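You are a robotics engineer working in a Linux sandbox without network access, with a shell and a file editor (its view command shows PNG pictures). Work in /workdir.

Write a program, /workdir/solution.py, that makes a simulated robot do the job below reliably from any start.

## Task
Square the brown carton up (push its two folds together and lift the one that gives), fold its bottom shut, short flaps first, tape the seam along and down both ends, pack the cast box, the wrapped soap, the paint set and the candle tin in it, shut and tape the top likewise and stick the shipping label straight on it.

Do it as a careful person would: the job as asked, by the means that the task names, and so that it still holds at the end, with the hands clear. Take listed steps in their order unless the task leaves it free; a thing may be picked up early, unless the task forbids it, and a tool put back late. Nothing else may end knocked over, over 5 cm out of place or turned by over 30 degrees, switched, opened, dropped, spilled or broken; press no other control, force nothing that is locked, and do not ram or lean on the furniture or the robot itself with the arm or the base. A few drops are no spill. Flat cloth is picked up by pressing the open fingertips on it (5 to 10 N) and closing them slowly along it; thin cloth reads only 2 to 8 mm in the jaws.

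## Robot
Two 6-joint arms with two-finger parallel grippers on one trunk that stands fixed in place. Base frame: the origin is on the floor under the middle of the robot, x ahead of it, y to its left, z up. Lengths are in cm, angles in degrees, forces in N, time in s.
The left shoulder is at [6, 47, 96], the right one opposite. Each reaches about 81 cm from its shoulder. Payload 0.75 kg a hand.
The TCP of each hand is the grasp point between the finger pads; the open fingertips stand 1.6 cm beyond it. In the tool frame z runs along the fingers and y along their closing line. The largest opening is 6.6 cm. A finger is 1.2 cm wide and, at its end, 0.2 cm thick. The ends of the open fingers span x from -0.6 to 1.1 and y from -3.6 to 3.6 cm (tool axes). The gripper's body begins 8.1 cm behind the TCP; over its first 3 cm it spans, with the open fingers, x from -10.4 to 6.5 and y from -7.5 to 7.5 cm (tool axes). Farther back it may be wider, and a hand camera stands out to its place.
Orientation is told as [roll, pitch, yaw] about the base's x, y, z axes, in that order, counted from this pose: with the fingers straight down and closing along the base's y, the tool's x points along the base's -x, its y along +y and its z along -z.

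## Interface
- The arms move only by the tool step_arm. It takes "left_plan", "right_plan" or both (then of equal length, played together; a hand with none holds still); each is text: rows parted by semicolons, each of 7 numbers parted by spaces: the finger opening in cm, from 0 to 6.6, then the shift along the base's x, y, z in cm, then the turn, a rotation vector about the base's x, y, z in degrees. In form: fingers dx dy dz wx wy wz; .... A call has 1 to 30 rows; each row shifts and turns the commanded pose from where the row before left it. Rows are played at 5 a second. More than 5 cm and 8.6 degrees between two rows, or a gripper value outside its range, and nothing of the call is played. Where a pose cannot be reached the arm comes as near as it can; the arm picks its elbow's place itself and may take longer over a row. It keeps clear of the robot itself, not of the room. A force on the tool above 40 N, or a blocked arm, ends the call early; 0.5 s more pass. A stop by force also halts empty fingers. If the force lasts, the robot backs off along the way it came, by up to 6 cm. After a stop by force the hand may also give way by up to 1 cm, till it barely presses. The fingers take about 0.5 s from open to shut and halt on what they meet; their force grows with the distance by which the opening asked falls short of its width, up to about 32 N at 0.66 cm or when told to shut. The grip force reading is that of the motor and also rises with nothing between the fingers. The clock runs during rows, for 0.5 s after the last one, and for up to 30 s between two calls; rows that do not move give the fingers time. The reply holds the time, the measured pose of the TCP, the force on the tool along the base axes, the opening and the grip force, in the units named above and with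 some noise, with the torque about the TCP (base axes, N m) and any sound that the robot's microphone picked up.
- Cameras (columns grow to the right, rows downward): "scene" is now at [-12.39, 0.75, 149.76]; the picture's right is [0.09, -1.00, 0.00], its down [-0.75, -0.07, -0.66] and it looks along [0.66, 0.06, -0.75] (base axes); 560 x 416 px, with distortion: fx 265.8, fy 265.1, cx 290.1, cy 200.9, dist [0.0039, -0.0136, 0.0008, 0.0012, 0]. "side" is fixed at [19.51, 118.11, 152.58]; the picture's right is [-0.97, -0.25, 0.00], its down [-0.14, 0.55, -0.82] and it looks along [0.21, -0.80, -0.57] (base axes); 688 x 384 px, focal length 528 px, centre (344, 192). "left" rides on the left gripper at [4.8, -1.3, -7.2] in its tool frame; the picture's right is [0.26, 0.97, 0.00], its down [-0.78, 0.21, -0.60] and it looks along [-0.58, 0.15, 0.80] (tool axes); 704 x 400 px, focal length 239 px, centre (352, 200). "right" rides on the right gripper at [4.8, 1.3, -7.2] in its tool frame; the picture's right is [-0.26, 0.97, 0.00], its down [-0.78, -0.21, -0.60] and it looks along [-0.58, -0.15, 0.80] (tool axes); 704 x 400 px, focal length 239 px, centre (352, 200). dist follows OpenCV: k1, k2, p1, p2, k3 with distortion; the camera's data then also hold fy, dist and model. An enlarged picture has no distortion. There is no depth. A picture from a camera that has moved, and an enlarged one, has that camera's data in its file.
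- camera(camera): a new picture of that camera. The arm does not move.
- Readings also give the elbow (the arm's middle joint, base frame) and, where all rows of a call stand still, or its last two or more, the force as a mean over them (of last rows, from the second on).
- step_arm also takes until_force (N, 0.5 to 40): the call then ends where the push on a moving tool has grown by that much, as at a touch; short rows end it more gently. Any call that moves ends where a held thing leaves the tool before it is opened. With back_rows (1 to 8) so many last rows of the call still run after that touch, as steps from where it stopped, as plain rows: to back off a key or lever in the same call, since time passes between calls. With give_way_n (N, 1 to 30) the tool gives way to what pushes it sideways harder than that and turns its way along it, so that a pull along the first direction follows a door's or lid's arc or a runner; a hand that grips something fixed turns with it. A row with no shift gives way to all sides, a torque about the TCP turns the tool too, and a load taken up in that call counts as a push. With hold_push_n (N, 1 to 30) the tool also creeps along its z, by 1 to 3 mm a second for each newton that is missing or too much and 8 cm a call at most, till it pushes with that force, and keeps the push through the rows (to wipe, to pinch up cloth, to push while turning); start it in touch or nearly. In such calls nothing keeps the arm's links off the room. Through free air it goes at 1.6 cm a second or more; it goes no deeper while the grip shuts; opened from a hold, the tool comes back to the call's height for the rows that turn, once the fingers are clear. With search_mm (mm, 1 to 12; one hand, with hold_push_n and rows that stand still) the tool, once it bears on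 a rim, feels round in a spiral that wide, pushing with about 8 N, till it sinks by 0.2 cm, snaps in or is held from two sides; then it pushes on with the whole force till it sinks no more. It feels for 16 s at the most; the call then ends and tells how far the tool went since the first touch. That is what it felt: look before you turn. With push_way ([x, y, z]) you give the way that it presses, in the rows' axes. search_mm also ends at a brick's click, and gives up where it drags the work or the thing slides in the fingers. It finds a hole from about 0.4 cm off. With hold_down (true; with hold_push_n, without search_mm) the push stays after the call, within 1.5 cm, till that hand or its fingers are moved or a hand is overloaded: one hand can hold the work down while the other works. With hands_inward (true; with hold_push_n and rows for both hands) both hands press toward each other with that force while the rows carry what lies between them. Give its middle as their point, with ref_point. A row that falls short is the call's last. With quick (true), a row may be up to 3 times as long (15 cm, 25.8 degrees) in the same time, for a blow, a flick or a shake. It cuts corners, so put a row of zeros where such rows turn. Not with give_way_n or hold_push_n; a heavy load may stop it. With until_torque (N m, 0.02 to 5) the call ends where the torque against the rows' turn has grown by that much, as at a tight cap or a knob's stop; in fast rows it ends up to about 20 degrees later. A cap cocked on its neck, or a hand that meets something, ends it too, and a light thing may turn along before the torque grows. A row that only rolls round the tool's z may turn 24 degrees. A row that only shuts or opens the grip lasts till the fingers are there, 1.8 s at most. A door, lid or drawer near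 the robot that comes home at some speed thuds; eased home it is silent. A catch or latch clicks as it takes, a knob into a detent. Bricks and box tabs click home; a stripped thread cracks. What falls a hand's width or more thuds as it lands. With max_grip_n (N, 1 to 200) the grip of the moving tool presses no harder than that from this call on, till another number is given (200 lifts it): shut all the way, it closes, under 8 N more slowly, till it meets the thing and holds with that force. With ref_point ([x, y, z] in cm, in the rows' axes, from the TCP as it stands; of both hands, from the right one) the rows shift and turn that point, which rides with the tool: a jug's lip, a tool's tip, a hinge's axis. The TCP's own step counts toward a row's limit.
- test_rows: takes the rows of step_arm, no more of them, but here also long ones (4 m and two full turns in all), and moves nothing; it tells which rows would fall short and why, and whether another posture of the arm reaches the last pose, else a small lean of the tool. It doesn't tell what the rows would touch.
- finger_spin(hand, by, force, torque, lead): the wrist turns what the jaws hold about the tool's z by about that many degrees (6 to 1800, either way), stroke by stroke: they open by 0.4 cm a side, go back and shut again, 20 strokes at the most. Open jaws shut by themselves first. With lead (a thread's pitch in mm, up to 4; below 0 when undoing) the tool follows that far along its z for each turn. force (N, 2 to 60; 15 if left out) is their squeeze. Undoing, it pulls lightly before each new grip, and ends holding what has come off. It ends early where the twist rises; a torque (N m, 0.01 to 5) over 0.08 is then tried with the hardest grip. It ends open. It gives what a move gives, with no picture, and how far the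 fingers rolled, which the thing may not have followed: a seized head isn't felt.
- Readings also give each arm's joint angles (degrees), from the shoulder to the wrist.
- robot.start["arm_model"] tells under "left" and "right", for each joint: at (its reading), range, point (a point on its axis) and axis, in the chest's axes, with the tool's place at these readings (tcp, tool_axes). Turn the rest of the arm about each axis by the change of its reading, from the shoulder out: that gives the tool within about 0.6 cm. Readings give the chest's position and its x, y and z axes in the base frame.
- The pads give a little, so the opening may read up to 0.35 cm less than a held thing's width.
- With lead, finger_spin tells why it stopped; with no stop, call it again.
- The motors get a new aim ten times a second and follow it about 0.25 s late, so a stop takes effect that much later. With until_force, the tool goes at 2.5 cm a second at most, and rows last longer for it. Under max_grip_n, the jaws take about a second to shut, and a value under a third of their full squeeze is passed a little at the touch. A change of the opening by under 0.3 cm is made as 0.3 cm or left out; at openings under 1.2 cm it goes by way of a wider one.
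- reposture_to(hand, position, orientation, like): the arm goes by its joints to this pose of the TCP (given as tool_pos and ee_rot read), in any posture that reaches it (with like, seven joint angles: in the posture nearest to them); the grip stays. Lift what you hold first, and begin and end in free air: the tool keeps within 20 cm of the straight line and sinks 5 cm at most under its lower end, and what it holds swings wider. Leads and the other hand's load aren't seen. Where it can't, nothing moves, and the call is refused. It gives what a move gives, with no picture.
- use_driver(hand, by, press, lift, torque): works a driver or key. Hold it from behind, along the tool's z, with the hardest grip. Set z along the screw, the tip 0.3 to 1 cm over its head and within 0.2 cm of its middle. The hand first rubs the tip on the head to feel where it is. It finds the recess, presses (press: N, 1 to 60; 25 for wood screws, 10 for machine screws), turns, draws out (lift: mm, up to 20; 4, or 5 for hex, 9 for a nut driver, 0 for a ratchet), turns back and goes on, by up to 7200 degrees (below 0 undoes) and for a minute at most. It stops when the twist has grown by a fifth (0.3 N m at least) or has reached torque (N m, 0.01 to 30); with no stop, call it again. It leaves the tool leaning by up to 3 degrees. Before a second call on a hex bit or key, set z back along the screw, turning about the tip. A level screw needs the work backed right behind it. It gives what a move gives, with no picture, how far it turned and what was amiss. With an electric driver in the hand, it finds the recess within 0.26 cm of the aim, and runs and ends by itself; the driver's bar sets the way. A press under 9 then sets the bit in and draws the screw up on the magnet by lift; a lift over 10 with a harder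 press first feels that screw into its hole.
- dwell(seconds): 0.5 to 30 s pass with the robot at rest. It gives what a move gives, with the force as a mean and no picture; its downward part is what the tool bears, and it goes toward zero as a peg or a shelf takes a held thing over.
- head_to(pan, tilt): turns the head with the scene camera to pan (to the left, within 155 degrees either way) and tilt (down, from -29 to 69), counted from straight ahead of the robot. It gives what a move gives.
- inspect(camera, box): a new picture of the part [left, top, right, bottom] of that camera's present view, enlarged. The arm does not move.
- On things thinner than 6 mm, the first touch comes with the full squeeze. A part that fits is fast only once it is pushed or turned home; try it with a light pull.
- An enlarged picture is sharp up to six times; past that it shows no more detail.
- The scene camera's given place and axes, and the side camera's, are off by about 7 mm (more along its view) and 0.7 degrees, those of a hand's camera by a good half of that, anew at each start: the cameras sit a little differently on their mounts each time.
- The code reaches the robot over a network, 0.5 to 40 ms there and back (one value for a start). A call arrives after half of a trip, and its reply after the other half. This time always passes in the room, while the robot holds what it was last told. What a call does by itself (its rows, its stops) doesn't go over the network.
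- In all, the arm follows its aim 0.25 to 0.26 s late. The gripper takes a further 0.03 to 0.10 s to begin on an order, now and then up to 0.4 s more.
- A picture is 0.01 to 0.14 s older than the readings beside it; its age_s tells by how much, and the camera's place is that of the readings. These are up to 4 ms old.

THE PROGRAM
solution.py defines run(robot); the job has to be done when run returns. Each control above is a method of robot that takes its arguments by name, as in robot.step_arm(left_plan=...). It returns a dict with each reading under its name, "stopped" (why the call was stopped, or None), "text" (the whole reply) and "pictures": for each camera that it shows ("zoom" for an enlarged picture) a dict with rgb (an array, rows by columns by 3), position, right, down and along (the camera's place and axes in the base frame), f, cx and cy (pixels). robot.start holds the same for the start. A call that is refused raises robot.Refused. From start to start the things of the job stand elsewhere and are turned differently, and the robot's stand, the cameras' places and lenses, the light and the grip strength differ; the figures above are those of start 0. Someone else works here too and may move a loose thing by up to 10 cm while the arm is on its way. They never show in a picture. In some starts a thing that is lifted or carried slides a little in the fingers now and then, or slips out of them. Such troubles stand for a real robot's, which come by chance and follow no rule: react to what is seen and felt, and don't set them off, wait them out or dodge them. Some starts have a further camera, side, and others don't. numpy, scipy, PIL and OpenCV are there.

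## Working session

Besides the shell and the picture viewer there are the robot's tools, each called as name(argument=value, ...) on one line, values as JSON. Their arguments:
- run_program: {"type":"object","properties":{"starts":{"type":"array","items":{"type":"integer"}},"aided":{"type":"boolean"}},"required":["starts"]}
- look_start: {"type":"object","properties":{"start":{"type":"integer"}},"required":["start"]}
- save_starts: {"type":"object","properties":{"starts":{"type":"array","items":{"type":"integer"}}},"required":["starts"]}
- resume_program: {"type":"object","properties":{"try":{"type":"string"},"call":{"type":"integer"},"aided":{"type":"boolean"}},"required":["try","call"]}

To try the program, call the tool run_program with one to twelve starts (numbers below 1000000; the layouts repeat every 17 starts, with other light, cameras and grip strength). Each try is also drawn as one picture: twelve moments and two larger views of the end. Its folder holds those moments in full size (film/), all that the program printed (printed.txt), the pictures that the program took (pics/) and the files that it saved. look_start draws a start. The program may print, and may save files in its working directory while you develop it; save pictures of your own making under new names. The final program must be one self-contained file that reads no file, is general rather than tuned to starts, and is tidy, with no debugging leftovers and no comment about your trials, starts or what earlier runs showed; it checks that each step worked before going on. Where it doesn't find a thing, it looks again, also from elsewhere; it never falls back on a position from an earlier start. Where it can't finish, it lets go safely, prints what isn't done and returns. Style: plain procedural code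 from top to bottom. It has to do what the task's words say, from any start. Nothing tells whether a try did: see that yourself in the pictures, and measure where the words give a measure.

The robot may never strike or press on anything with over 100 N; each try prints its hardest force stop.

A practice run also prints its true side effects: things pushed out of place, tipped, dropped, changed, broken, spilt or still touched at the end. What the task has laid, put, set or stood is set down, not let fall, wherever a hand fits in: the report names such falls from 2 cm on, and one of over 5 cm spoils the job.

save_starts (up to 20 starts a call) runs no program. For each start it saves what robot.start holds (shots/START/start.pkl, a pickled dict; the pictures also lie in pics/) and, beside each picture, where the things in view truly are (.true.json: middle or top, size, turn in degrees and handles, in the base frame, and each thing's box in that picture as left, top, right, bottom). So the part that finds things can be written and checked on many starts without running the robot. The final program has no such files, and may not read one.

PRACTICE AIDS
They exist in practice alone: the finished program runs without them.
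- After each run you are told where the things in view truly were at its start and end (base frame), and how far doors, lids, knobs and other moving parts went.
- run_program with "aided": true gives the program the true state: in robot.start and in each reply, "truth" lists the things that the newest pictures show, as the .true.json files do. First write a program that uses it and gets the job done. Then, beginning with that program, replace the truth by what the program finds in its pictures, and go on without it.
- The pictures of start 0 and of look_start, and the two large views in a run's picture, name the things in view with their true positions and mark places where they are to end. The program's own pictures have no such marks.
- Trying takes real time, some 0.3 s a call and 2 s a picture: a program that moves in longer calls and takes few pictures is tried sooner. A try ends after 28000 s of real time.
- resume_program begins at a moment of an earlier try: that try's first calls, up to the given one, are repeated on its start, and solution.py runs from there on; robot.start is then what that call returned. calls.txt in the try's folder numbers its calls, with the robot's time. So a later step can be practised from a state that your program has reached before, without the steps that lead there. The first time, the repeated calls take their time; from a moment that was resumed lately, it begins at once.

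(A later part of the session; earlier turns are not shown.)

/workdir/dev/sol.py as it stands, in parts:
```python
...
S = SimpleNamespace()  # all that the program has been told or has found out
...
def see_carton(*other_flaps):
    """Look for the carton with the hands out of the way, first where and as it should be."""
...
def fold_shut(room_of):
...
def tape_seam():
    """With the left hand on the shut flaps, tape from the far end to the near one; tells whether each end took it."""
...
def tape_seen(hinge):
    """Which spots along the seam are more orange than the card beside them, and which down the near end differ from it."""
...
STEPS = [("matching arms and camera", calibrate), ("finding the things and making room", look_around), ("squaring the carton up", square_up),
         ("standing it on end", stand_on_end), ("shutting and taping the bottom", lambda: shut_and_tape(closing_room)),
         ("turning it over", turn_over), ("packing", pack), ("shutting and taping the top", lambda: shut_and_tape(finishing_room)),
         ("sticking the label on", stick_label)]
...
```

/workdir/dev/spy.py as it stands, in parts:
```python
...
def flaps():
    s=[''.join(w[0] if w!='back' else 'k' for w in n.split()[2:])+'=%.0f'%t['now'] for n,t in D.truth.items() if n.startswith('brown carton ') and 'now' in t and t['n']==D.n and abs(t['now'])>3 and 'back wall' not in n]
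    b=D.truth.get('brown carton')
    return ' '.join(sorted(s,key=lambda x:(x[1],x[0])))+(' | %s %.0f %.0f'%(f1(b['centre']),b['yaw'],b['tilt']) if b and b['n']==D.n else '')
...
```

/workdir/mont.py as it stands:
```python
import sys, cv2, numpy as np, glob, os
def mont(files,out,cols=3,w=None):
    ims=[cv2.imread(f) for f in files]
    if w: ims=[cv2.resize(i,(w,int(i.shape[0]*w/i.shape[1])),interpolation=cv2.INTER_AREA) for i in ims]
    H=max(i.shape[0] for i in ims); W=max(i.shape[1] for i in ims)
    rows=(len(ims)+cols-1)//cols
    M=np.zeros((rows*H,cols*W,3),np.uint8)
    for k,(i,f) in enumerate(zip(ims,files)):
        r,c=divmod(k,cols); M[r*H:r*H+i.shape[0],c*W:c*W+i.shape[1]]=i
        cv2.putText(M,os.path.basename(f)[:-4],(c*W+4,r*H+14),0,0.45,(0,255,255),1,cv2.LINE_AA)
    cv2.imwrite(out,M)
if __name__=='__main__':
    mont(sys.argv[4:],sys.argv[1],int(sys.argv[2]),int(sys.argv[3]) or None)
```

View /workdir/runs/102_start374/film.png

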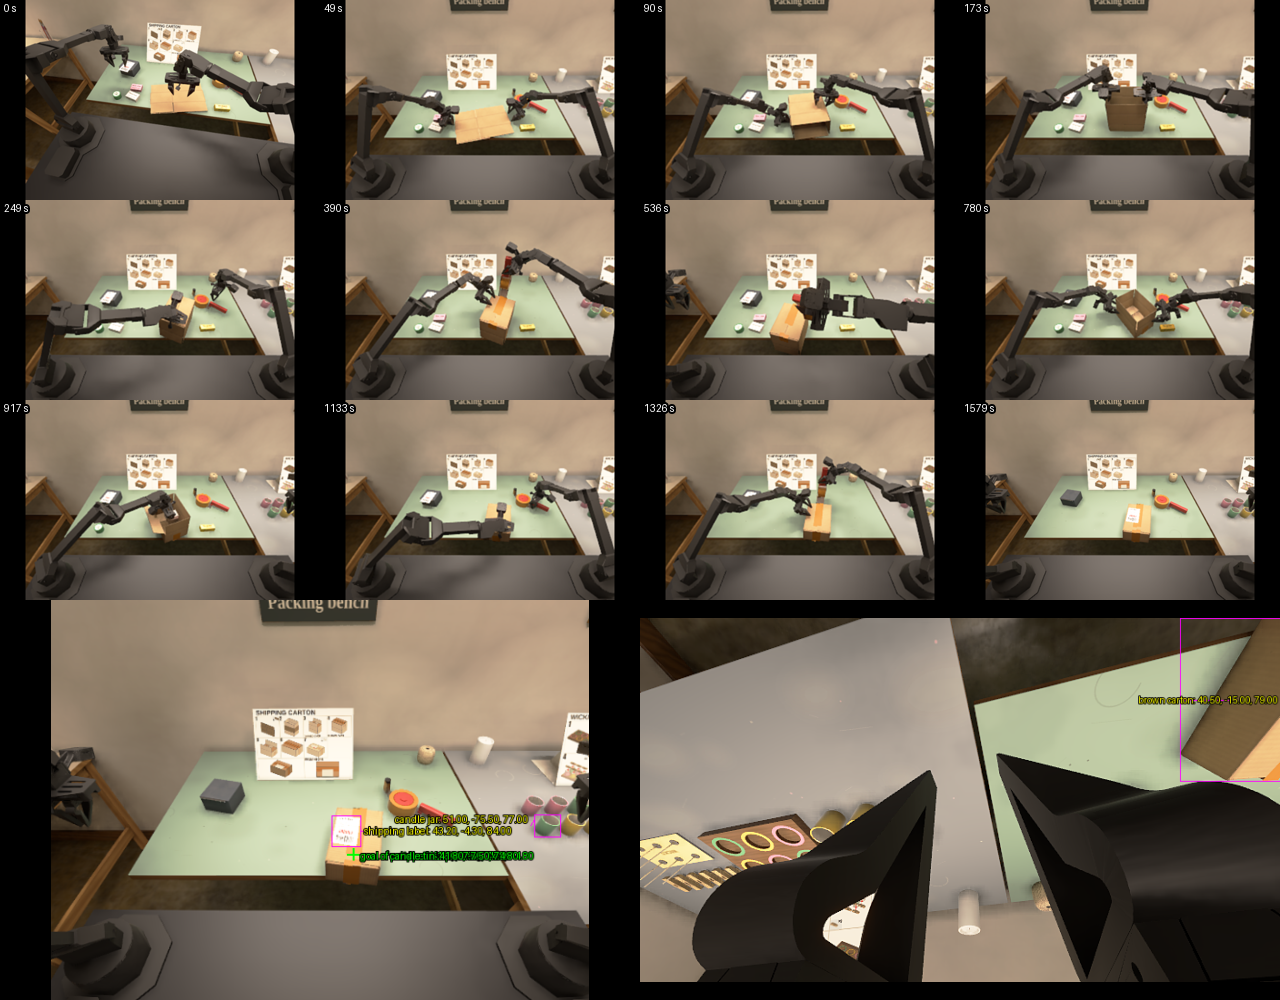

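```bash
cd /workdir; cat dev/src/80_tape.py
```

```text
# ---------------------------------------------------------------- taping
# Lifted by its handle, the gun swings between the fingers till the handle's end rests on the hand.
# Its slip, a turn and a shift in its own frame, tells how far it is from that rest.
ROLLER, GRIP = np.array([14.15, -5.05, 0.1]), np.array([-5.3, -1.72, -1.4])
GUN_IN_HAND = rx(180) @ ry(48)
GUN_UPRIGHT = np.array([[0, -1, 0], [0, 0, 1], [-1, 0, 0]])
GUN = np.vstack([drum(5.45, -2.6, 2.6, 3.8, 0.75)[::3], cuboid(3, 5.5, -2.8, 2.8, 14, -3.6), cuboid(2, 2.2, -1.7, 1.7, -14.4, -1.72)])
HELD_GUN = (GUN - GRIP) @ GUN_IN_HAND.T - TCP_TO_TIP
# The stroke: the roller's u and its height over the seam, then the gun's forward lean.
BEFORE_FAR_END = [(-15.5, 3, 14), (-14.3, -4.8, 2)]
UP_FAR_END = [(-9.1, -4.8, 2), (-9.1, -2.2, 4), (-9.3, 0.5, 7)]
OVER_FAR_EDGE = [(-11, 3.2, 8)]
ONTO_SEAM = [(-9.6, 2.4, 8), (-9.3, -0.8, 8)]
ALONG_SEAM = [(-10, -4), (-2, 3.5), (5, 10.9)]
ROUND_NEAR_EDGE = [(12.6, 1.7, 40), (13.9, 1.5, 75)]
DOWN_NEAR_END = [(13.8, -1.1, 75), (10.6, -1.1, 75), (10.6, -3.6, 68)]
TEAR_OFF = [(14, -3, 70), (15, 0.6, 50), (16, 8, 35)]


def gun_frames(slips):
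    tip, R = where("right")
    axes = R @ GUN_IN_HAND @ turn(slips[..., :3])
    return np.concatenate([axes, (tip - R @ TCP_TO_TIP)[:, None] + axes @ (slips[..., 3:] - GRIP)[..., None]], axis=-1)


def see_gun(swing=4):
    """Measure the gun's slip, which may have changed by about so many degrees of swing; tells whether it was seen."""
    if opening("right") < 1.2:
        raise Snag
    slip, spread, usual = S.slip, np.array([3, swing, 3, 0.4, 0.15, 0.3]), np.array([8, 40, 8, 1, 0.4, 0.6])
    frame = gun_frames(slip)
    picture = named(placed(np.array([1, -1, 0]), frame), 17)
    picture["colours"][cv2.erode(np.uint8(picture["colours"] == list(COLOURS).index("dark")), np.ones((7, 7))) > 0] = 255
    shape = GUN_PARTS[int(frame[:, 2] @ (picture["eye"] - frame[:, 3]) < 12):]
    draws = np.random.default_rng(0).normal(size=(9, 1500, 6))
    for i, draw in enumerate(draws):
        slips = slip + spread * draw
        frame, tried = gun_frames(slip), gun_frames(slips)
        fit = colour_fit(picture, inner_points(picture, shape, frame), tried, IGNORED) - 0.03 * ((slips / usual) ** 2).sum(axis=1)
        if i:
            fit += 2 * edge_fit(picture, *edge_points(picture, shape + [("dark", drum(1.2, -2.6, 2.6, *ROLLER[:2]))], frame), tried)
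        best = slips[np.argsort(fit)[-30:]]
        slip, spread = best.mean(axis=0), 0.3 * spread + 0.8 * best.std(axis=0)
    fit = fit_at(picture, shape, gun_frames(slip))
    if fit > 0.45:
        S.slip = slip
    gun_report('saw %.2f' % fit)  #dev
    return fit > 0.45


def with_gun(place, stops, aside=0):
    """The hand's poses that hold the roller flat and at these stops, as far as the wrist can make up for the slip."""
    for share in (1, 0.5, 0):
        poses = []
        for u, height, forward_lean in stops:
            R = rz(place[2]) @ ry(forward_lean) @ GUN_UPRIGHT @ turn((0, 2, 0) - share * S.slip[:3]) @ GUN_IN_HAND.T
            roller = R @ GUN_IN_HAND @ turn(S.slip[:3]) @ (ROLLER - GRIP + S.slip[3:])
            poses.append((spot(place, u, aside - 0.3, S.flaps["hinge"] + 0.55 + height) - roller + R @ TCP_TO_TIP, R))
        if not S.slip.any() or min(reach("right", pose) for pose in poses) > 3:
            break
    return poses


def pinning(place):
    return spot(place, -3, -5.3, S.flaps["hinge"] + 1.2), lean(place[2] + 90, 45)


def taping_room(place, least):
    """The room for the stroke; it counts for less where the gun comes to rest on the robot's deck at the near end."""
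    far, near = with_gun(place, BEFORE_FAR_END), with_gun(place, [(3.5, 0, 10), (11, 0, 10)] + DOWN_NEAR_END[1:])
    return least_of(least, lambda: max(clearance(near[-1][0] + HELD_GUN @ near[-1][1].T, [ROOM["deck"]]) - 0.5, 0.9),
                    lambda: slack([{"left": pinning(place)}] + [{"right": pose} for pose in far], least),
                    lambda: slack([{"right": pose} for pose in near], least - 1) + 1,
                    lambda: floor_room(hand_points(far[1], 2, [HELD_GUN]), [(0, 0, 0)]))


def on_gun_handle(place):
    poses = [(spot(place, GRIP[0] + 0.3, GRIP[1], TABLE + 0.45), lean(place[2] + 180 + twist, 90)) for twist in (0, 3, 6, 9)]
    return next((pose for pose in poses if reach("right", pose) > 5), poses[-1])


def turn_gun_over(place):
    """Let the overturned gun hang from the end of its handle and lay it down the other way, where it belongs."""
    def over_rest(u, height, dip):
        return spot(S.gun_rest, u - 12.8, GRIP[1], TABLE + height), lean(S.gun_rest[2] + 183, dip)

    holds = [(spot(place, -12.8, -GRIP[1], TABLE + 0.8), lean(place[2] + twist, 90)) for twist in (0, 8, -8)]
    hold = next((pose for pose in holds if reach("right", pose) > 3), holds[0])
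    S.width["right"] = OPEN
    if travel(right=shifted(hold, 9 * UP)) and arrive(right=shifted(hold, 5 * UP)) and move(right=hold, cm=1):
        jaws(force=15, right=0)
        st('end', 'right'); log(D.truth['red tape gun'])  #dev
        if opening("right") > 1.6 and press(right=[shifted(hold, rz(place[2]) @ way) for way in ((2, 0, 12), (9, 0, 25), (13, 0, 31))], cm=1.5):
            st('hangs', 'right'); zoom(where('right')[0] - 10 * UP, 25); log(D.truth['red tape gun'])  #dev
            jaws(right=0)
            play({"right": joint_path("right", [S.goal["right"], over_rest(15, 33, 100), over_rest(24, 31, 125)])})
            st('over', 'right'); zoom(where('right')[0] - 10 * UP, 25); log(D.truth['red tape gun'])  #dev
            press(right=[over_rest(*stop) for stop in ((12, 22, 110), (4.5, 14, 100), (0, 2, 90))], cm=1.2)
            st('laid', 'right'); zoom(where('right')[0], 25); log(D.truth['red tape gun'])  #dev
    jaws(right=OPEN)
    back_off({"right": 8 * UP})


def find_gun():
    """Look for the gun wherever it may have fallen, and have it lie on its plate."""
    for _ in range(4):
        park("right")
        near = np.mean(S.table_x) + 2, -38, 0
        picture = view_things(spot(near, 0, 0, TABLE + 2), 28)
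        (place, fit), (other, other_fit) = (locate(picture, shape, near, 28, 180) for shape in (SHAPES["tape gun"], OVERTURNED_GUN))
        log('  gun', place, true_error('tape gun', place), '%.2f' % fit, other, '%.2f' % other_fit)  #dev
        if fit > max(other_fit, 0.55):
            note("tape gun", place)
            return
        if other_fit > 0.55:
            turn_gun_over(other)
        else:
            park()
    raise Trouble("I do not find the tape gun lying right")


def lay_gun_down():
    S.slip = np.zeros(6)
    put_back("right")
    note("tape gun", S.gun_rest)
    find_gun()


def take_gun(astray=False):
    """Lift the gun in a light grip, which lets it swing to its rest, and then hold it hard."""
    for i, force in enumerate((15, 12, 12, 10)):
        S.width["right"] = OPEN
        come_to("tape gun", lambda place: {"right": shifted(on_gun_handle(place), 9 * UP)})
        place = S.places["tape gun"]
        if not (astray or i) and np.hypot(*(place - S.gun_rest)[:2]) > 4:
            S.gun_rest = place
        if move(right=shifted(on_gun_handle(place), 5 * UP)) and move(right=on_gun_handle(place), cm=1):
            jaws(force=force, right=0)
            st('gun', 'right')  #dev
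            if 1.6 < opening("right") < 2.8 and lift(22, "right") and jaws(right=0) and opening("right") > 1.6:
                S.load["right"], S.taken_from["right"] = [HELD_GUN], (shifted(on_gun_handle(S.gun_rest), 0.5 * UP), 22, 1)
                forget("tape gun")
                if (see_gun(18) and S.slip[1] > -14) or astray:
                    return
                lay_gun_down()
                continue
        jaws(right=OPEN)
        back_off({"right": 8 * UP})
        find_gun()
    raise Trouble("I cannot take the tape gun")


def stroke(stops, aside=0, cm=0.6):
    """Draw the gun through some stops; tells what was heard: a rip as tape comes off the roll, a snap as it tears."""
    S.heard = ""
    drawn = press(right=with_gun(S.carton, stops, aside), cm=cm, degrees=3)
    gun_report(str(stops[-1]))  #dev
    if not drawn or opening("right") < 1.2 or np.linalg.norm(behind("right")) > 3.2:
        raise Snag
    return S.heard


def along_seam(us):
    """Draw the roller, which has come down on the seam, along it with a firm push."""
    height = placed(ROLLER, gun_frames(S.slip))[2] - S.flaps["hinge"] - 0.55
    return stroke([(u, np.clip(height - 1.9, -1.6, 0.2), 9) for u in us], cm=0.8)


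def start_strip():
    """Tape up the far end and onto the seam, harder each time till it takes there in one piece; tells whether it did."""
    for harder, aside in ((0, 0), (0.5, 0), (0.7, -0.9), (0.7, 0.9), (1.1, 0)):
        if harder:
            lift(8, "right")
        travel(right=with_gun(S.carton, BEFORE_FAR_END)[0])
        see_gun()
        arrive(right=with_gun(S.carton, BEFORE_FAR_END, aside)[1])
        gun_report('pre')  #dev
        up = [(u + harder, height, forward_lean + 3 * harder) for u, height, forward_lean in UP_FAR_END]
        took = "rip" in stroke(up[:2], aside, cm=0.45)
        stroke(up[2:], aside, cm=0.45)
        stroke(OVER_FAR_EDGE)
        see_gun()
        arrive(right=with_gun(S.carton, ONTO_SEAM)[0])
        if "snap" not in S.heard + stroke(ONTO_SEAM[1:]) + along_seam(ALONG_SEAM[0]) and took:
            return True
    return False


def end_strip():
    """Tape round the near edge and down that end, to one side if need be, and tear the tape off; tells whether it took."""
    stroke(ROUND_NEAR_EDGE)
    for aside in (-0.4, -1.2, 0.5):
        see_gun()
        arrive(right=with_gun(S.carton, DOWN_NEAR_END, aside)[0])
        gun_report('near')  #dev
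        took = "rip" in stroke(DOWN_NEAR_END[1:], aside, cm=0.4)
        if took:
            break
        stroke([TEAR_OFF[0], ROUND_NEAR_EDGE[-1]], cm=0.9)
    stroke(TEAR_OFF, cm=0.9)
    return took


def pin_carton():
    S.width["left"] = OPEN
    move(left=[shifted(pinning(S.carton), 4 * UP), shifted(pinning(S.carton), 0.8 * UP)], cm=1.8)
    press(left=shifted(pinning(S.carton), -1.8 * UP), cm=0.7)
    st('pinned', 'left')  #dev


def tape_seam():
    """With the left hand on the shut flaps, tape from the far end to the near one; tells whether each end took it."""
    take_gun()
    ends, astride = np.zeros(2, bool), opening("left") < 5
    try:
        ends[0] = start_strip()
        if astride:
            lift(4, "left")
            S.width["left"] = OPEN
            move(left=(spot(S.carton, 4, -14, S.flaps["hinge"] + 7), lean(S.carton[2] + 110, 42)))
        follow_carton()
        for us in ALONG_SEAM[1:]:
            see_gun()
            along_seam(us)
        if astride:
            pin_carton()
        ends[1] = end_strip()
    except Snag:
        log('SNAG')  #dev
        back_off({"right": 10 * UP})
    lift(6, "left")
    S.busy = set()
    park("left")
    lay_gun_down()
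    if np.hypot(*(S.places["tape gun"] - S.gun_rest)[:2]) > 3.5 or abs(wrap(S.places["tape gun"][2] - S.gun_rest[2])) > 22:
        take_gun(astray=True)
        lay_gun_down()
    return ends


def tape_seen(hinge):
    """Which spots along the seam are more orange than the card beside them, and which down the near end differ from it."""
    top = hinge + 0.55
    picture = zoom(spot(S.carton, 2, 0, top - 2), 14)
    image = np.log(cv2.GaussianBlur(picture["rgb"].astype(np.float32), (0, 0), 1.5) + 4)

    def contrast(u, z):
        lines = [pixels_at(picture, grid((u,), np.linspace(*vs, 12), (z,)), S.carton[None]) for vs in ((-1.7, 1.7), (-4.6, -3.2), (3.2, 4.6))]
        middle, left, right = (np.median(cv2.remap(image, *line, cv2.INTER_LINEAR)[0], axis=0) for line in lines)
        return middle - (left + right) / 2

    log('  tape', np.array([contrast(u, top) @ (1, 0, -1) for u in np.linspace(-10, 10, 11)]), np.array([np.abs(contrast(11.3, top - d)).max() for d in (1.5, 2.5, 3.5, 4.5, 5.5)]))  #dev
    return ([contrast(u, top) @ (1, 0, -1) > 0.28 for u in np.linspace(-10, 10, 15)]
            + [np.abs(contrast(11.3, top - down)).max() > 0.055 for down in (1.5, 2.5)])


def shut_and_tape(room_of):
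    """Fold the upper flaps shut and tape them, again where the tape has gaps."""
    ends = np.zeros(2, bool)
    for _ in range(4):
        if S.flaps["left"] == S.flaps["right"] == 90:
            S.width["left"] = OPEN
            come_to_carton(lambda place: {"left": shifted(pinning(place), 7 * UP)})
            pin_carton()
            S.busy = {"left"}
        else:
            fold_shut(room_of)
        ends |= tape_seam()
        see_carton({"left": 50}, {"right": 50}, {"left": 50, "right": 50})
        taped = all(tape_seen(S.flaps["hinge"]))
        if S.flaps["left"] == S.flaps["right"] == 90 and ends.all() and taped:
            return
    if min(S.flaps["left"], S.flaps["right"]) < 90:
        raise Trouble("the tape does not hold the flaps")
    S.doubts.append("the tape may have gaps")
```

```bash
cd /workdir; cat > dev/ends.py <<'EOF'
"""last zoom pictures of final runs"""
import sys,glob,json,subprocess,shutil
run=sys.argv[1]; k=int(sys.argv[2]); fs=[]
for d in sorted(glob.glob('/workdir/runs/%s_start*'%run)):
    p=sorted(glob.glob(d+'/pics/*_zoom.png'))[-k]; q='/tmp/%s.png'%d.split('start')[-1]; shutil.copy(p,q); fs.append(q)
subprocess.run(['python3','/workdir/mont.py','/workdir/v/a.png','4','400']+fs)
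EOF
python3 dev/ends.py 102 1; grep -n -B1 -A1 inspect runs/102_start374/calls.txt | awk '{print $1,$2,$4}' | grep inspect | awk '{printf "%s@%s ", $1,$2}' | sed 's/[0-9]*[:-]\([0-9]*@\)/\1/g'; cat runs/102_start374/pics/$(ls runs/102_start374/pics | tail -2 | head -1)
```

```text
4@4.0 5@4.0 7@7.3 8@7.3 10@9.5 11@9.5 13@14.3 14@14.4 16@16.5 17@16.5 19@19.7 20@19.8 22@22.0 23@22.0 25@28.4 26@28.5 28@36.0 29@36.4 30@37.0 31@37.6 41@55.0 46@70.6 63@116.3 73@150.4 75@151.5 76@151.9 78@164.6 86@187.8 87@188.2 89@199.3 99@220.9 106@239.9 109@248.9 115@258.1 118@268.8 124@280.1 132@291.1 133@291.4 135@294.6 141@310.7 153@348.0 155@349.4 156@349.8 157@350.1 159@355.3 163@362.5 169@371.9 172@382.4 178@393.7 186@403.7 191@414.6 198@424.1 203@435.4 211@445.3 216@456.7 223@465.9 228@477.8 233@484.2 234@484.5 236@487.6 240@500.7 245@508.6 250@515.9 264@557.2 266@558.5 267@559.0 268@559.6 269@560.3 270@560.6 272@565.0 276@572.1 282@582.0 285@592.0 300@627.0 302@628.3 303@628.9 304@629.5 305@630.2 306@630.5 308@635.2 312@642.6 318@652.2 321@660.6 327@671.9 335@681.9 342@694.0 347@700.3 348@700.6 350@703.6 364@747.6 366@748.8 367@749.2 368@749.8 369@750.5 370@750.7 372@755.5 383@789.6 384@790.0 385@790.2 388@800.7 400@831.3 401@831.6 403@835.3 411@854.4 418@868.5 419@868.9 421@873.5 427@891.9 428@892.5 430@896.8 438@912.9 444@930.5 445@931.2 447@936.9 455@955.5 462@969.7 463@970.1 465@975.8 471@992.5 472@993.2 475@999.6 482@1015.2 483@1015.6 485@1019.6 492@1034.3 498@1049.1 499@1049.7 502@1054.7 509@1068.1 510@1068.4 512@1074.7 522@1094.5 531@1122.0 534@1130.4 540@1139.9 543@1149.2 550@1161.0 557@1171.1 558@1171.5 560@1174.4 566@1190.4 578@1226.4 580@1227.7 581@1228.1 582@1228.3 584@1233.5 588@1240.6 594@1250.2 597@1259.3 609@1291.2 611@1292.5 612@1292.9 613@1293.1 615@1298.4 619@1305.5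 625@1315.1 628@1324.3 634@1335.2 639@1341.5 640@1341.7 642@1344.8 646@1357.1 658@1393.6 660@1394.8 661@1395.3 662@1395.5 664@1400.8 668@1407.9 674@1417.3 677@1426.4 683@1437.4 688@1443.5 689@1443.8 691@1447.1 695@1459.5 707@1496.3 709@1497.5 710@1498.0 711@1498.3 714@1507.4 716@1508.6 717@1508.9 726@1533.9 730@1540.9 743@1579.0 744@1579.2 745@1579.5 {"position": [-11.73, 0.01, 150.79], "right": [0.0015, -1.0, 0.0], "down": [-0.6687, -0.001, -0.7436], "along": [0.7436, 0.0011, -0.6687], "f": 1591.5, "cx": 187.3, "cy": -23.2, "age_s": 0.035}
```

View /workdir/v/a.png

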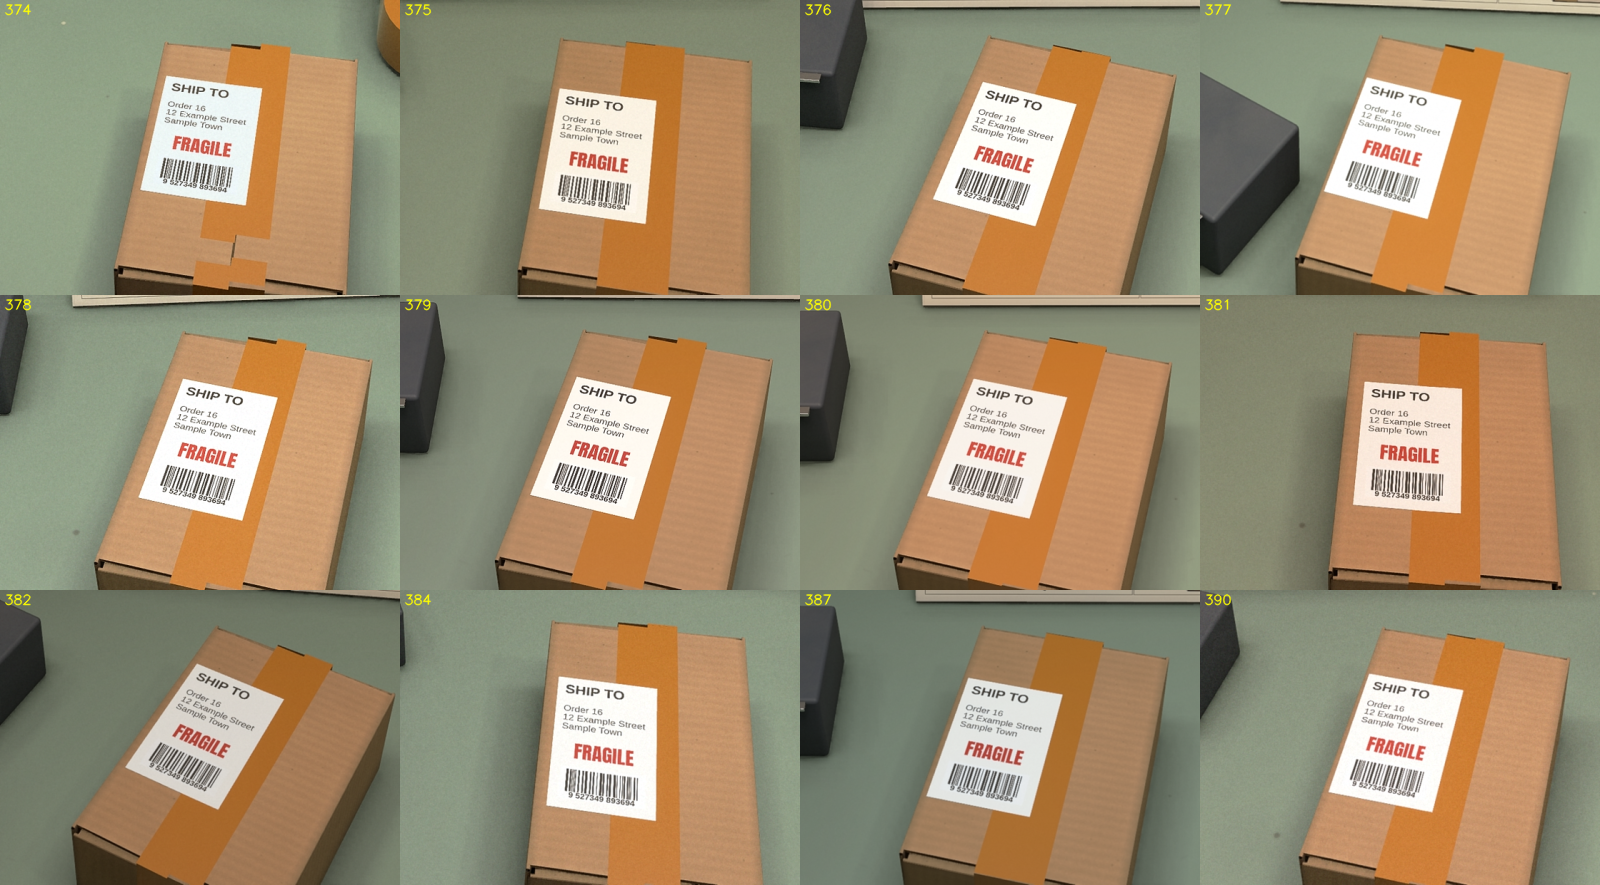

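```bash
cd /workdir; P=runs/102_start374/pics; ls $P | grep png | tr '\n' ' ' | cut -c1-1500; echo; python3 - <<'EOF'
import glob,json,re
d='/workdir/runs/102_start374'
ins=[l.split() for l in open(d+'/calls.txt') if re.search('inspect|head_to|camera',l)]
ps=sorted(glob.glob(d+'/pics/*.png'))
print(len(ins),len(ps)); print(ps[:8])
EOF
head -5 runs/102_start374/calls.txt
```

```text
000_left.png 000_right.png 000_scene.png 000_side.png 002_scene.png 004_zoom.png 005_zoom.png 008_zoom.png 009_zoom.png 011_zoom.png 012_zoom.png 015_zoom.png 016_zoom.png 018_zoom.png 019_zoom.png 022_zoom.png 023_zoom.png 025_zoom.png 026_zoom.png 029_zoom.png 030_zoom.png 033_zoom.png 034_zoom.png 035_zoom.png 036_zoom.png 049_zoom.png 056_zoom.png 079_zoom.png 092_zoom.png 094_zoom.png 095_zoom.png 098_zoom.png 108_zoom.png 109_zoom.png 112_zoom.png 123_zoom.png 132_zoom.png 136_zoom.png 142_zoom.png 146_zoom.png 153_zoom.png 161_zoom.png 162_zoom.png 165_zoom.png 172_zoom.png 186_zoom.png 188_zoom.png 189_zoom.png 190_zoom.png 192_zoom.png 196_zoom.png 203_zoom.png 206_zoom.png 213_zoom.png 221_zoom.png 227_zoom.png 234_zoom.png 240_zoom.png 248_zoom.png 254_zoom.png 261_zoom.png 266_zoom.png 272_zoom.png 273_zoom.png 275_zoom.png 279_zoom.png 285_zoom.png 290_zoom.png 305_zoom.png 307_zoom.png 308_zoom.png 309_zoom.png 310_zoom.png 311_zoom.png 314_zoom.png 318_zoom.png 324_zoom.png 327_zoom.png 343_zoom.png 346_zoom.png 347_zoom.png 348_zoom.png 349_zoom.png 350_zoom.png 352_zoom.png 356_zoom.png 362_zoom.png 365_zoom.png 372_zoom.png 380_zoom.png 387_zoom.png 393_zoom.png 394_zoom.png 396_zoom.png 411_zoom.png 413_zoom.png 414_zoom.png 415_zoom.png 416_zoom.png 417_zoom.png 419_zoom.png 431_zoom.png 432_zoom.png 433_zoom.png 436_zoom.png 449_zoom.png 450_zoom.png 452_zoom.png 460_zoom.png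 468_zoom.png 469_zoom.png 471_zoom.png 477_zoom.png 478_zoom.png 480_zoom.png 48

189 192
['/workdir/runs/102_start374/pics/000_left.png', '/workdir/runs/102_start374/pics/000_right.png', '/workdir/runs/102_start374/pics/000_scene.png', '/workdir/runs/102_start374/pics/000_side.png', '/workdir/runs/102_start374/pics/002_scene.png', '/workdir/runs/102_start374/pics/004_zoom.png', '/workdir/runs/102_start374/pics/005_zoom.png', '/workdir/runs/102_start374/pics/008_zoom.png']
1 1.2 s head_to
2 1.2 s camera
3 4.0 s step_arm
4 4.0 s inspect
5 4.0 s inspect
```

```bash
cd /workdir; python3 - <<'EOF'
import glob,json,re,shutil,subprocess
d='/workdir/runs/102_start374'
ins=[int(l.split()[0]) for l in open(d+'/calls.txt') if re.search('inspect|camera',l)]
ps=sorted(glob.glob(d+'/pics/*.png'))[4:]
m=dict(zip(ins,ps)); print(len(ins),len(ps))
fs=[]
for c in (190,157,270,306,370,582,613,662,711,594,597,628,634,677,683):
    if c in m: shutil.copy(m[c],'/tmp/c%d.png'%c); fs.append('/tmp/c%d.png'%c)
subprocess.run(['python3','mont.py','v/a.png','4','400']+fs)
EOF
sed -n '556,612p' runs/102_start374/calls.txt | awk '{printf "%s@%s:%s ", $1,$2,$4}'; ls runs/102_start374
```

```text
188 188
556@1171.1:step_arm 557@1171.1:inspect 558@1171.5:inspect 559@1174.4:step_arm 560@1174.4:inspect 561@1177.5:step_arm 562@1179.8:step_arm 563@1181.1:step_arm 564@1185.9:step_arm 565@1190.4:step_arm 566@1190.4:inspect 567@1192.3:step_arm 568@1195.2:step_arm 569@1201.3:step_arm 570@1202.5:step_arm 571@1207.7:step_arm 572@1211.9:step_arm 573@1216.0:step_arm 574@1219.4:step_arm 575@1220.7:step_arm 576@1222.0:step_arm 577@1226.4:step_arm 578@1226.4:inspect 579@1227.6:step_arm 580@1227.7:inspect 581@1228.1:inspect 582@1228.3:inspect 583@1233.5:step_arm 584@1233.5:inspect 585@1234.9:step_arm 586@1236.2:step_arm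 587@1240.6:step_arm 588@1240.6:inspect 589@1242.0:step_arm 590@1243.6:step_arm 591@1246.3:step_arm 592@1249.2:step_arm 593@1250.2:step_arm 594@1250.2:inspect 595@1255.1:step_arm 596@1259.3:step_arm 597@1259.3:inspect 598@1261.3:step_arm 599@1265.1:step_arm 600@1266.4:step_arm 601@1267.5:step_arm 602@1272.7:step_arm 603@1276.9:step_arm 604@1280.8:step_arm 605@1284.2:step_arm 606@1285.5:step_arm 607@1286.8:step_arm 608@1291.2:step_arm 609@1291.2:inspect 610@1292.5:step_arm 611@1292.5:inspect 612@1292.9:inspect calls.txt
film
film.png
pics
printed.txt
solution.py
```

View /workdir/v/a.png

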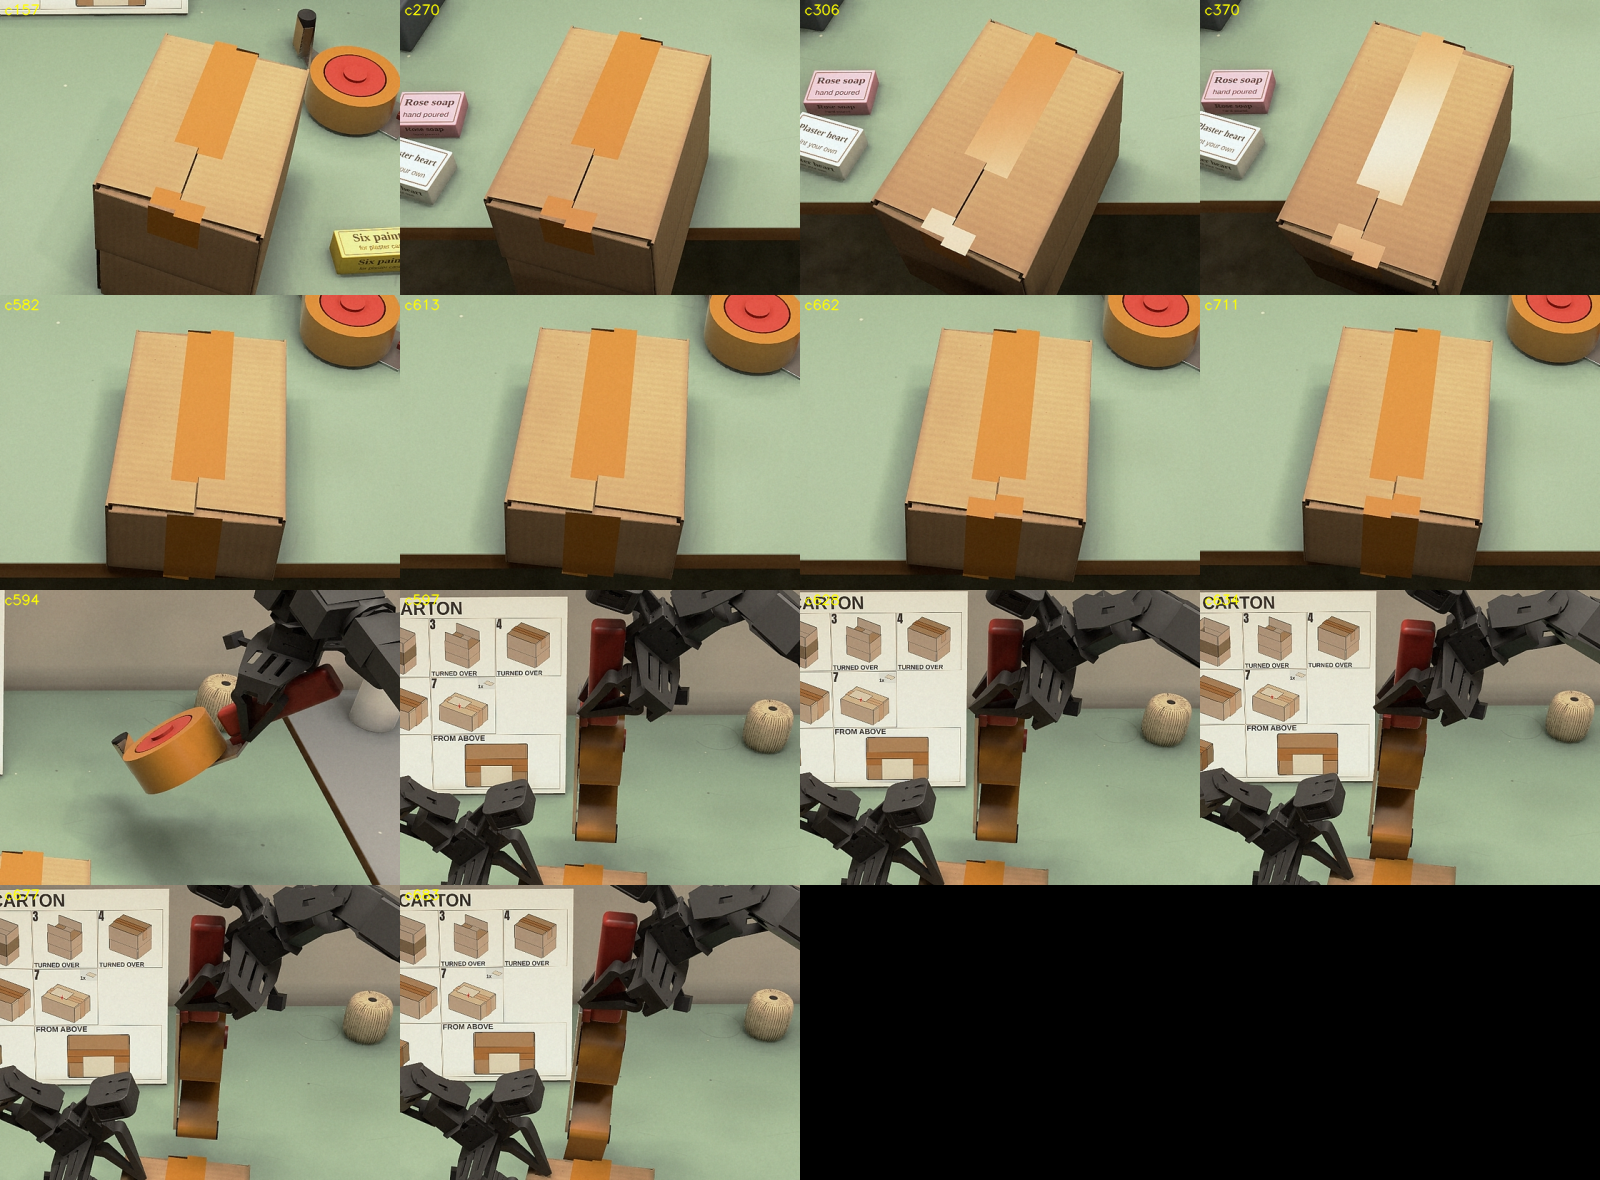

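```bash
cd /workdir; cat dev/x_fold.py; cat dev/src/99.py; cat build | head -60; grep -n "def gun_report" -A14 dev/spy.py
```

```text
STEPS[4:] = [("fold", lambda: fold_shut(closing_room))]
# ---------------------------------------------------------------- the job
def look_around():
    del S.blocks["unknown"], S.blocks["behind"]
    look_over_table()
    for side in (1, -1):
        survey_again(side)
    for name in ("cast box", "wrapped soap", "candle tin") * 2:
        if S.places[name][1] < 9.5:
            set_aside(name)


def closing_room(place, least):
    return least_of(least, lambda: folding_room(place, least), lambda: taping_room(place, least))


def finishing_room(place, least):
    return least_of(least, lambda: labelling_room(place, least), lambda: closing_room(place, least))


def let_go():
    """Set down what the hands hold and take them out of the way."""
    S.busy = set()
    for h in HANDS:
        try:
            if S.load[h]:
                put_back(h)
            jaws(**{h: OPEN})
            back_off({h: 5 * UP})
            park(h)
        except (Trouble, S.robot.Refused):
            print("The %s hand stays where it is." % h)


STEPS = [("matching arms and camera", calibrate), ("finding the things and making room", look_around), ("squaring the carton up", square_up),
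         ("standing it on end", stand_on_end), ("shutting and taping the bottom", lambda: shut_and_tape(closing_room)),
         ("turning it over", turn_over), ("packing", pack), ("shutting and taping the top", lambda: shut_and_tape(finishing_room)),
         ("sticking the label on", stick_label)]


def run(robot):
    begin(robot)
    for i, (_, step) in enumerate(STEPS):
        try:
            step()
        except (Trouble, robot.Refused, ValueError, cv2.error) as trouble:
            print("Stopped: %s. Not done: %s." % (trouble, ", ".join(words for words, _ in STEPS[i:])))
            let_go()
            return
    print("Finished" + "".join(", but " + doubt for doubt in S.doubts) + ".")
#!/usr/bin/env python3
"""build [final] | build [RUN STEP] [-u LAST]; lines ending in #dev are dropped from the final"""
import sys,glob,pickle,os,re
os.chdir('/workdir'); a=sys.argv[1:]
src=''.join(open(f).read() for f in sorted(glob.glob('dev/src/*.py')))
clean=''.join(l for l in src.splitlines(True) if not l.rstrip().endswith('#dev')).rstrip()+'\n'
open('dev/sol.py','w').write(clean)
if a==['final']: open('solution.py','w').write(clean); compile(clean,'s','exec'); print('final',len(clean.splitlines()),'lines'); sys.exit()
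until=None; resume=None; exp=''
if '-x' in a: i=a.index('-x'); exp=open(a[i+1]).read(); a=a[:i]+a[i+2:]
if '-u' in a: i=a.index('-u'); until=int(a[i+1]); a=a[:i]+a[i+2:]
if a:
    run=os.path.basename(sorted(glob.glob('runs/'+a[0]+('' if '_' in a[0] else '*')))[0]); resume=(run,int(a[1]))
    print('try',run,'call',pickle.load(open('runs/%s/ck/%02d.pkl'%resume,'rb'))['n'])
src+='\nimport sys; sys.path.insert(0,"/workdir/dev")\nfrom spy import log,st,D,flaps,drive\nexec(open("/workdir/dev/extra.py").read())\ndef run(robot): drive(robot,globals(),%r,%r)\n'%(resume,until)
src+=exp
compile(src,'s','exec'); open('solution.py','w').write(src)
```

```bash
cd /workdir; python3 - <<'EOF'
import glob,json,re,shutil,subprocess
d='/workdir/runs/102_start374'
ins=[int(l.split()[0]) for l in open(d+'/calls.txt') if re.search('inspect|camera',l)]
ps=sorted(glob.glob(d+'/pics/*.png'))[4:]
m=dict(zip(ins,ps))
fs=[]
for c in (124,132,133,135,141,557,558,560,566,639,640,642,646):
    if c in m: shutil.copy(m[c],'/tmp/c%d.png'%c); fs.append('/tmp/c%d.png'%c)
subprocess.run(['python3','mont.py','v/a.png','5','320']+fs)
EOF
```

```text
(no output)
```

View /workdir/v/a.png

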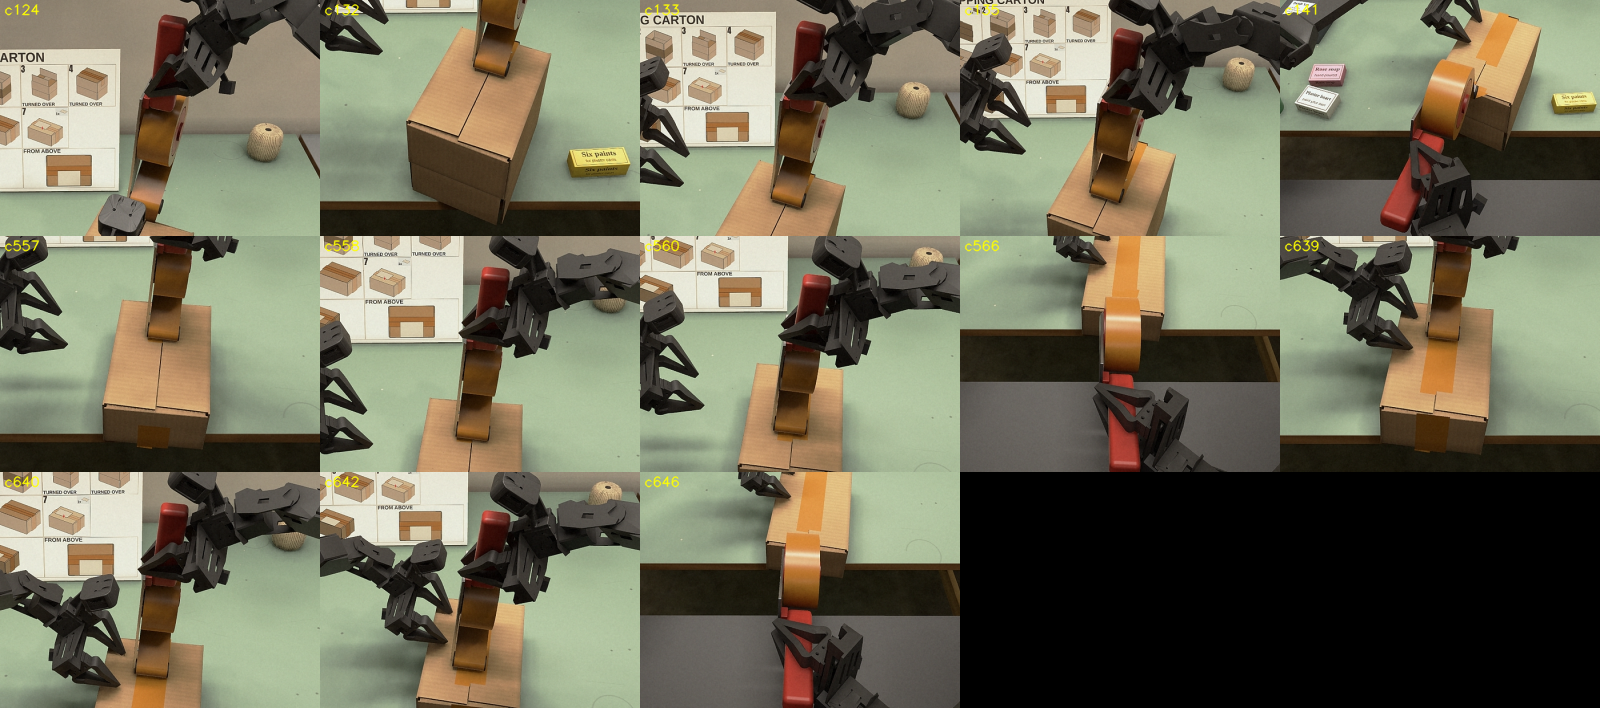

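```bash
cd /workdir; cat > dev/x_tape.py <<'EOF'

def one_pass():
    log('ends', tape_seam())
    see_carton({"left": 50}, {"right": 50}, {"left": 50, "right": 50})
    log('seen', tape_seen(S.flaps["hinge"]))
STEPS[4:] = [("fold", lambda: fold_shut(closing_room)), ("tape", one_pass)]
EOF
./build -x dev/x_tape.py; cat dev/extra.py | head -50
```

```text
TN={'feeder':'label feeder','tape gun':'red tape gun','flat carton':'brown carton'}
def true_error(name,p):
    t=D.truth.get(TN.get(name,name))
    if not t or t['n']!=D.n: return ''
    return 'err %s'%np.r_[p[:2]-t['centre'][:2],wrap(p[2]-t['yaw']-90*(name in('feeder','flat carton')),180)*(name!='candle tin')]
def true_carton(p=None):
    T=D.truth; b=T.get('brown carton'); t=T.get('brown carton inside')
    if not b or not t or b['n']!=D.n: return None
    f=np.array(b['centre'],float); n=rz(b['yaw']+90)[:2,0]; n=n*np.sign(n@(np.array(t['top'][:2])-f[:2]))
    c=np.r_[f[:2]+7.65*n,180+wrap(b['yaw'],180)]
    return c if p is None else np.r_[p[:2]-c[:2],wrap(p[2]-c[2],180)]
def true_gun(guess):
    t=D.truth['red tape gun']; c=np.array(t['centre'],float); hd=np.array(t['handles'][0],float)-c
    def f(w):
        R=turn(w)@guess; A=np.abs(R[2])@[15.35,6.25,2.9]
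        return np.r_[(R@GH-hd)/0.06,(np.degrees(np.arccos(np.clip(R[2,2],-1,1)))-t['tilt'])/0.4,(A-(t['foot_top_z'][1]-t['foot_top_z'][0])/2)/0.15,w/30]
    return c,turn(least_squares(f,np.zeros(3)).x)@guess
def gun_report(tag,h='right'):
    if D.truth.get('red tape gun',{}).get('n')!=D.n: return log(tag,S.heard[-40:])
    F=gun_frames(S.slip); c,Rg=true_gun(F[:,:3]); C=true_carton(); C=S.carton if C is None else C; o=spot(C,0,0,S.flaps['hinge']+.55); Rc=rz(C[2])
    kin=placed(ROLLER,F); true=c+Rg@ROLLER; f=lambda v,d=1:'('+','.join('%.*f'%(d,x) for x in v)+')'
    G=where(h)[1]@GUN_IN_HAND
    log(tag.replace(' ',''),'true',f((true-o)@Rc),'-est',f((true-kin)@Rc),'dR',f(turn_of(G.T@Rg),0),*(['slip',f(S.slip[:3],0),f(S.slip[3:])] if tag.startswith('saw') else ['T%.2f'%(np.array(S.reply[h+'_torque'])@Rc)[1],'C',f(C-S.carton),''.join(w[0] for w in S.heard.replace('heard','').replace(':',' ').split())[-12:]]))
GH=np.array([-9.36,-1.66,0]); ROL=np.array([14.15,-5.05,0.1])

def far_wall_shot():
    pose=(spot(S.carton,-15,3,S.flaps['hinge']+3),lean(S.carton[2]+180,80,180))
    try:
        if slack([{'right':pose}])>1.5: travel(right=pose); ask('camera',camera='right'); park()
        else: log('no far shot')
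    except Trouble as e: log('no far shot',e)
```

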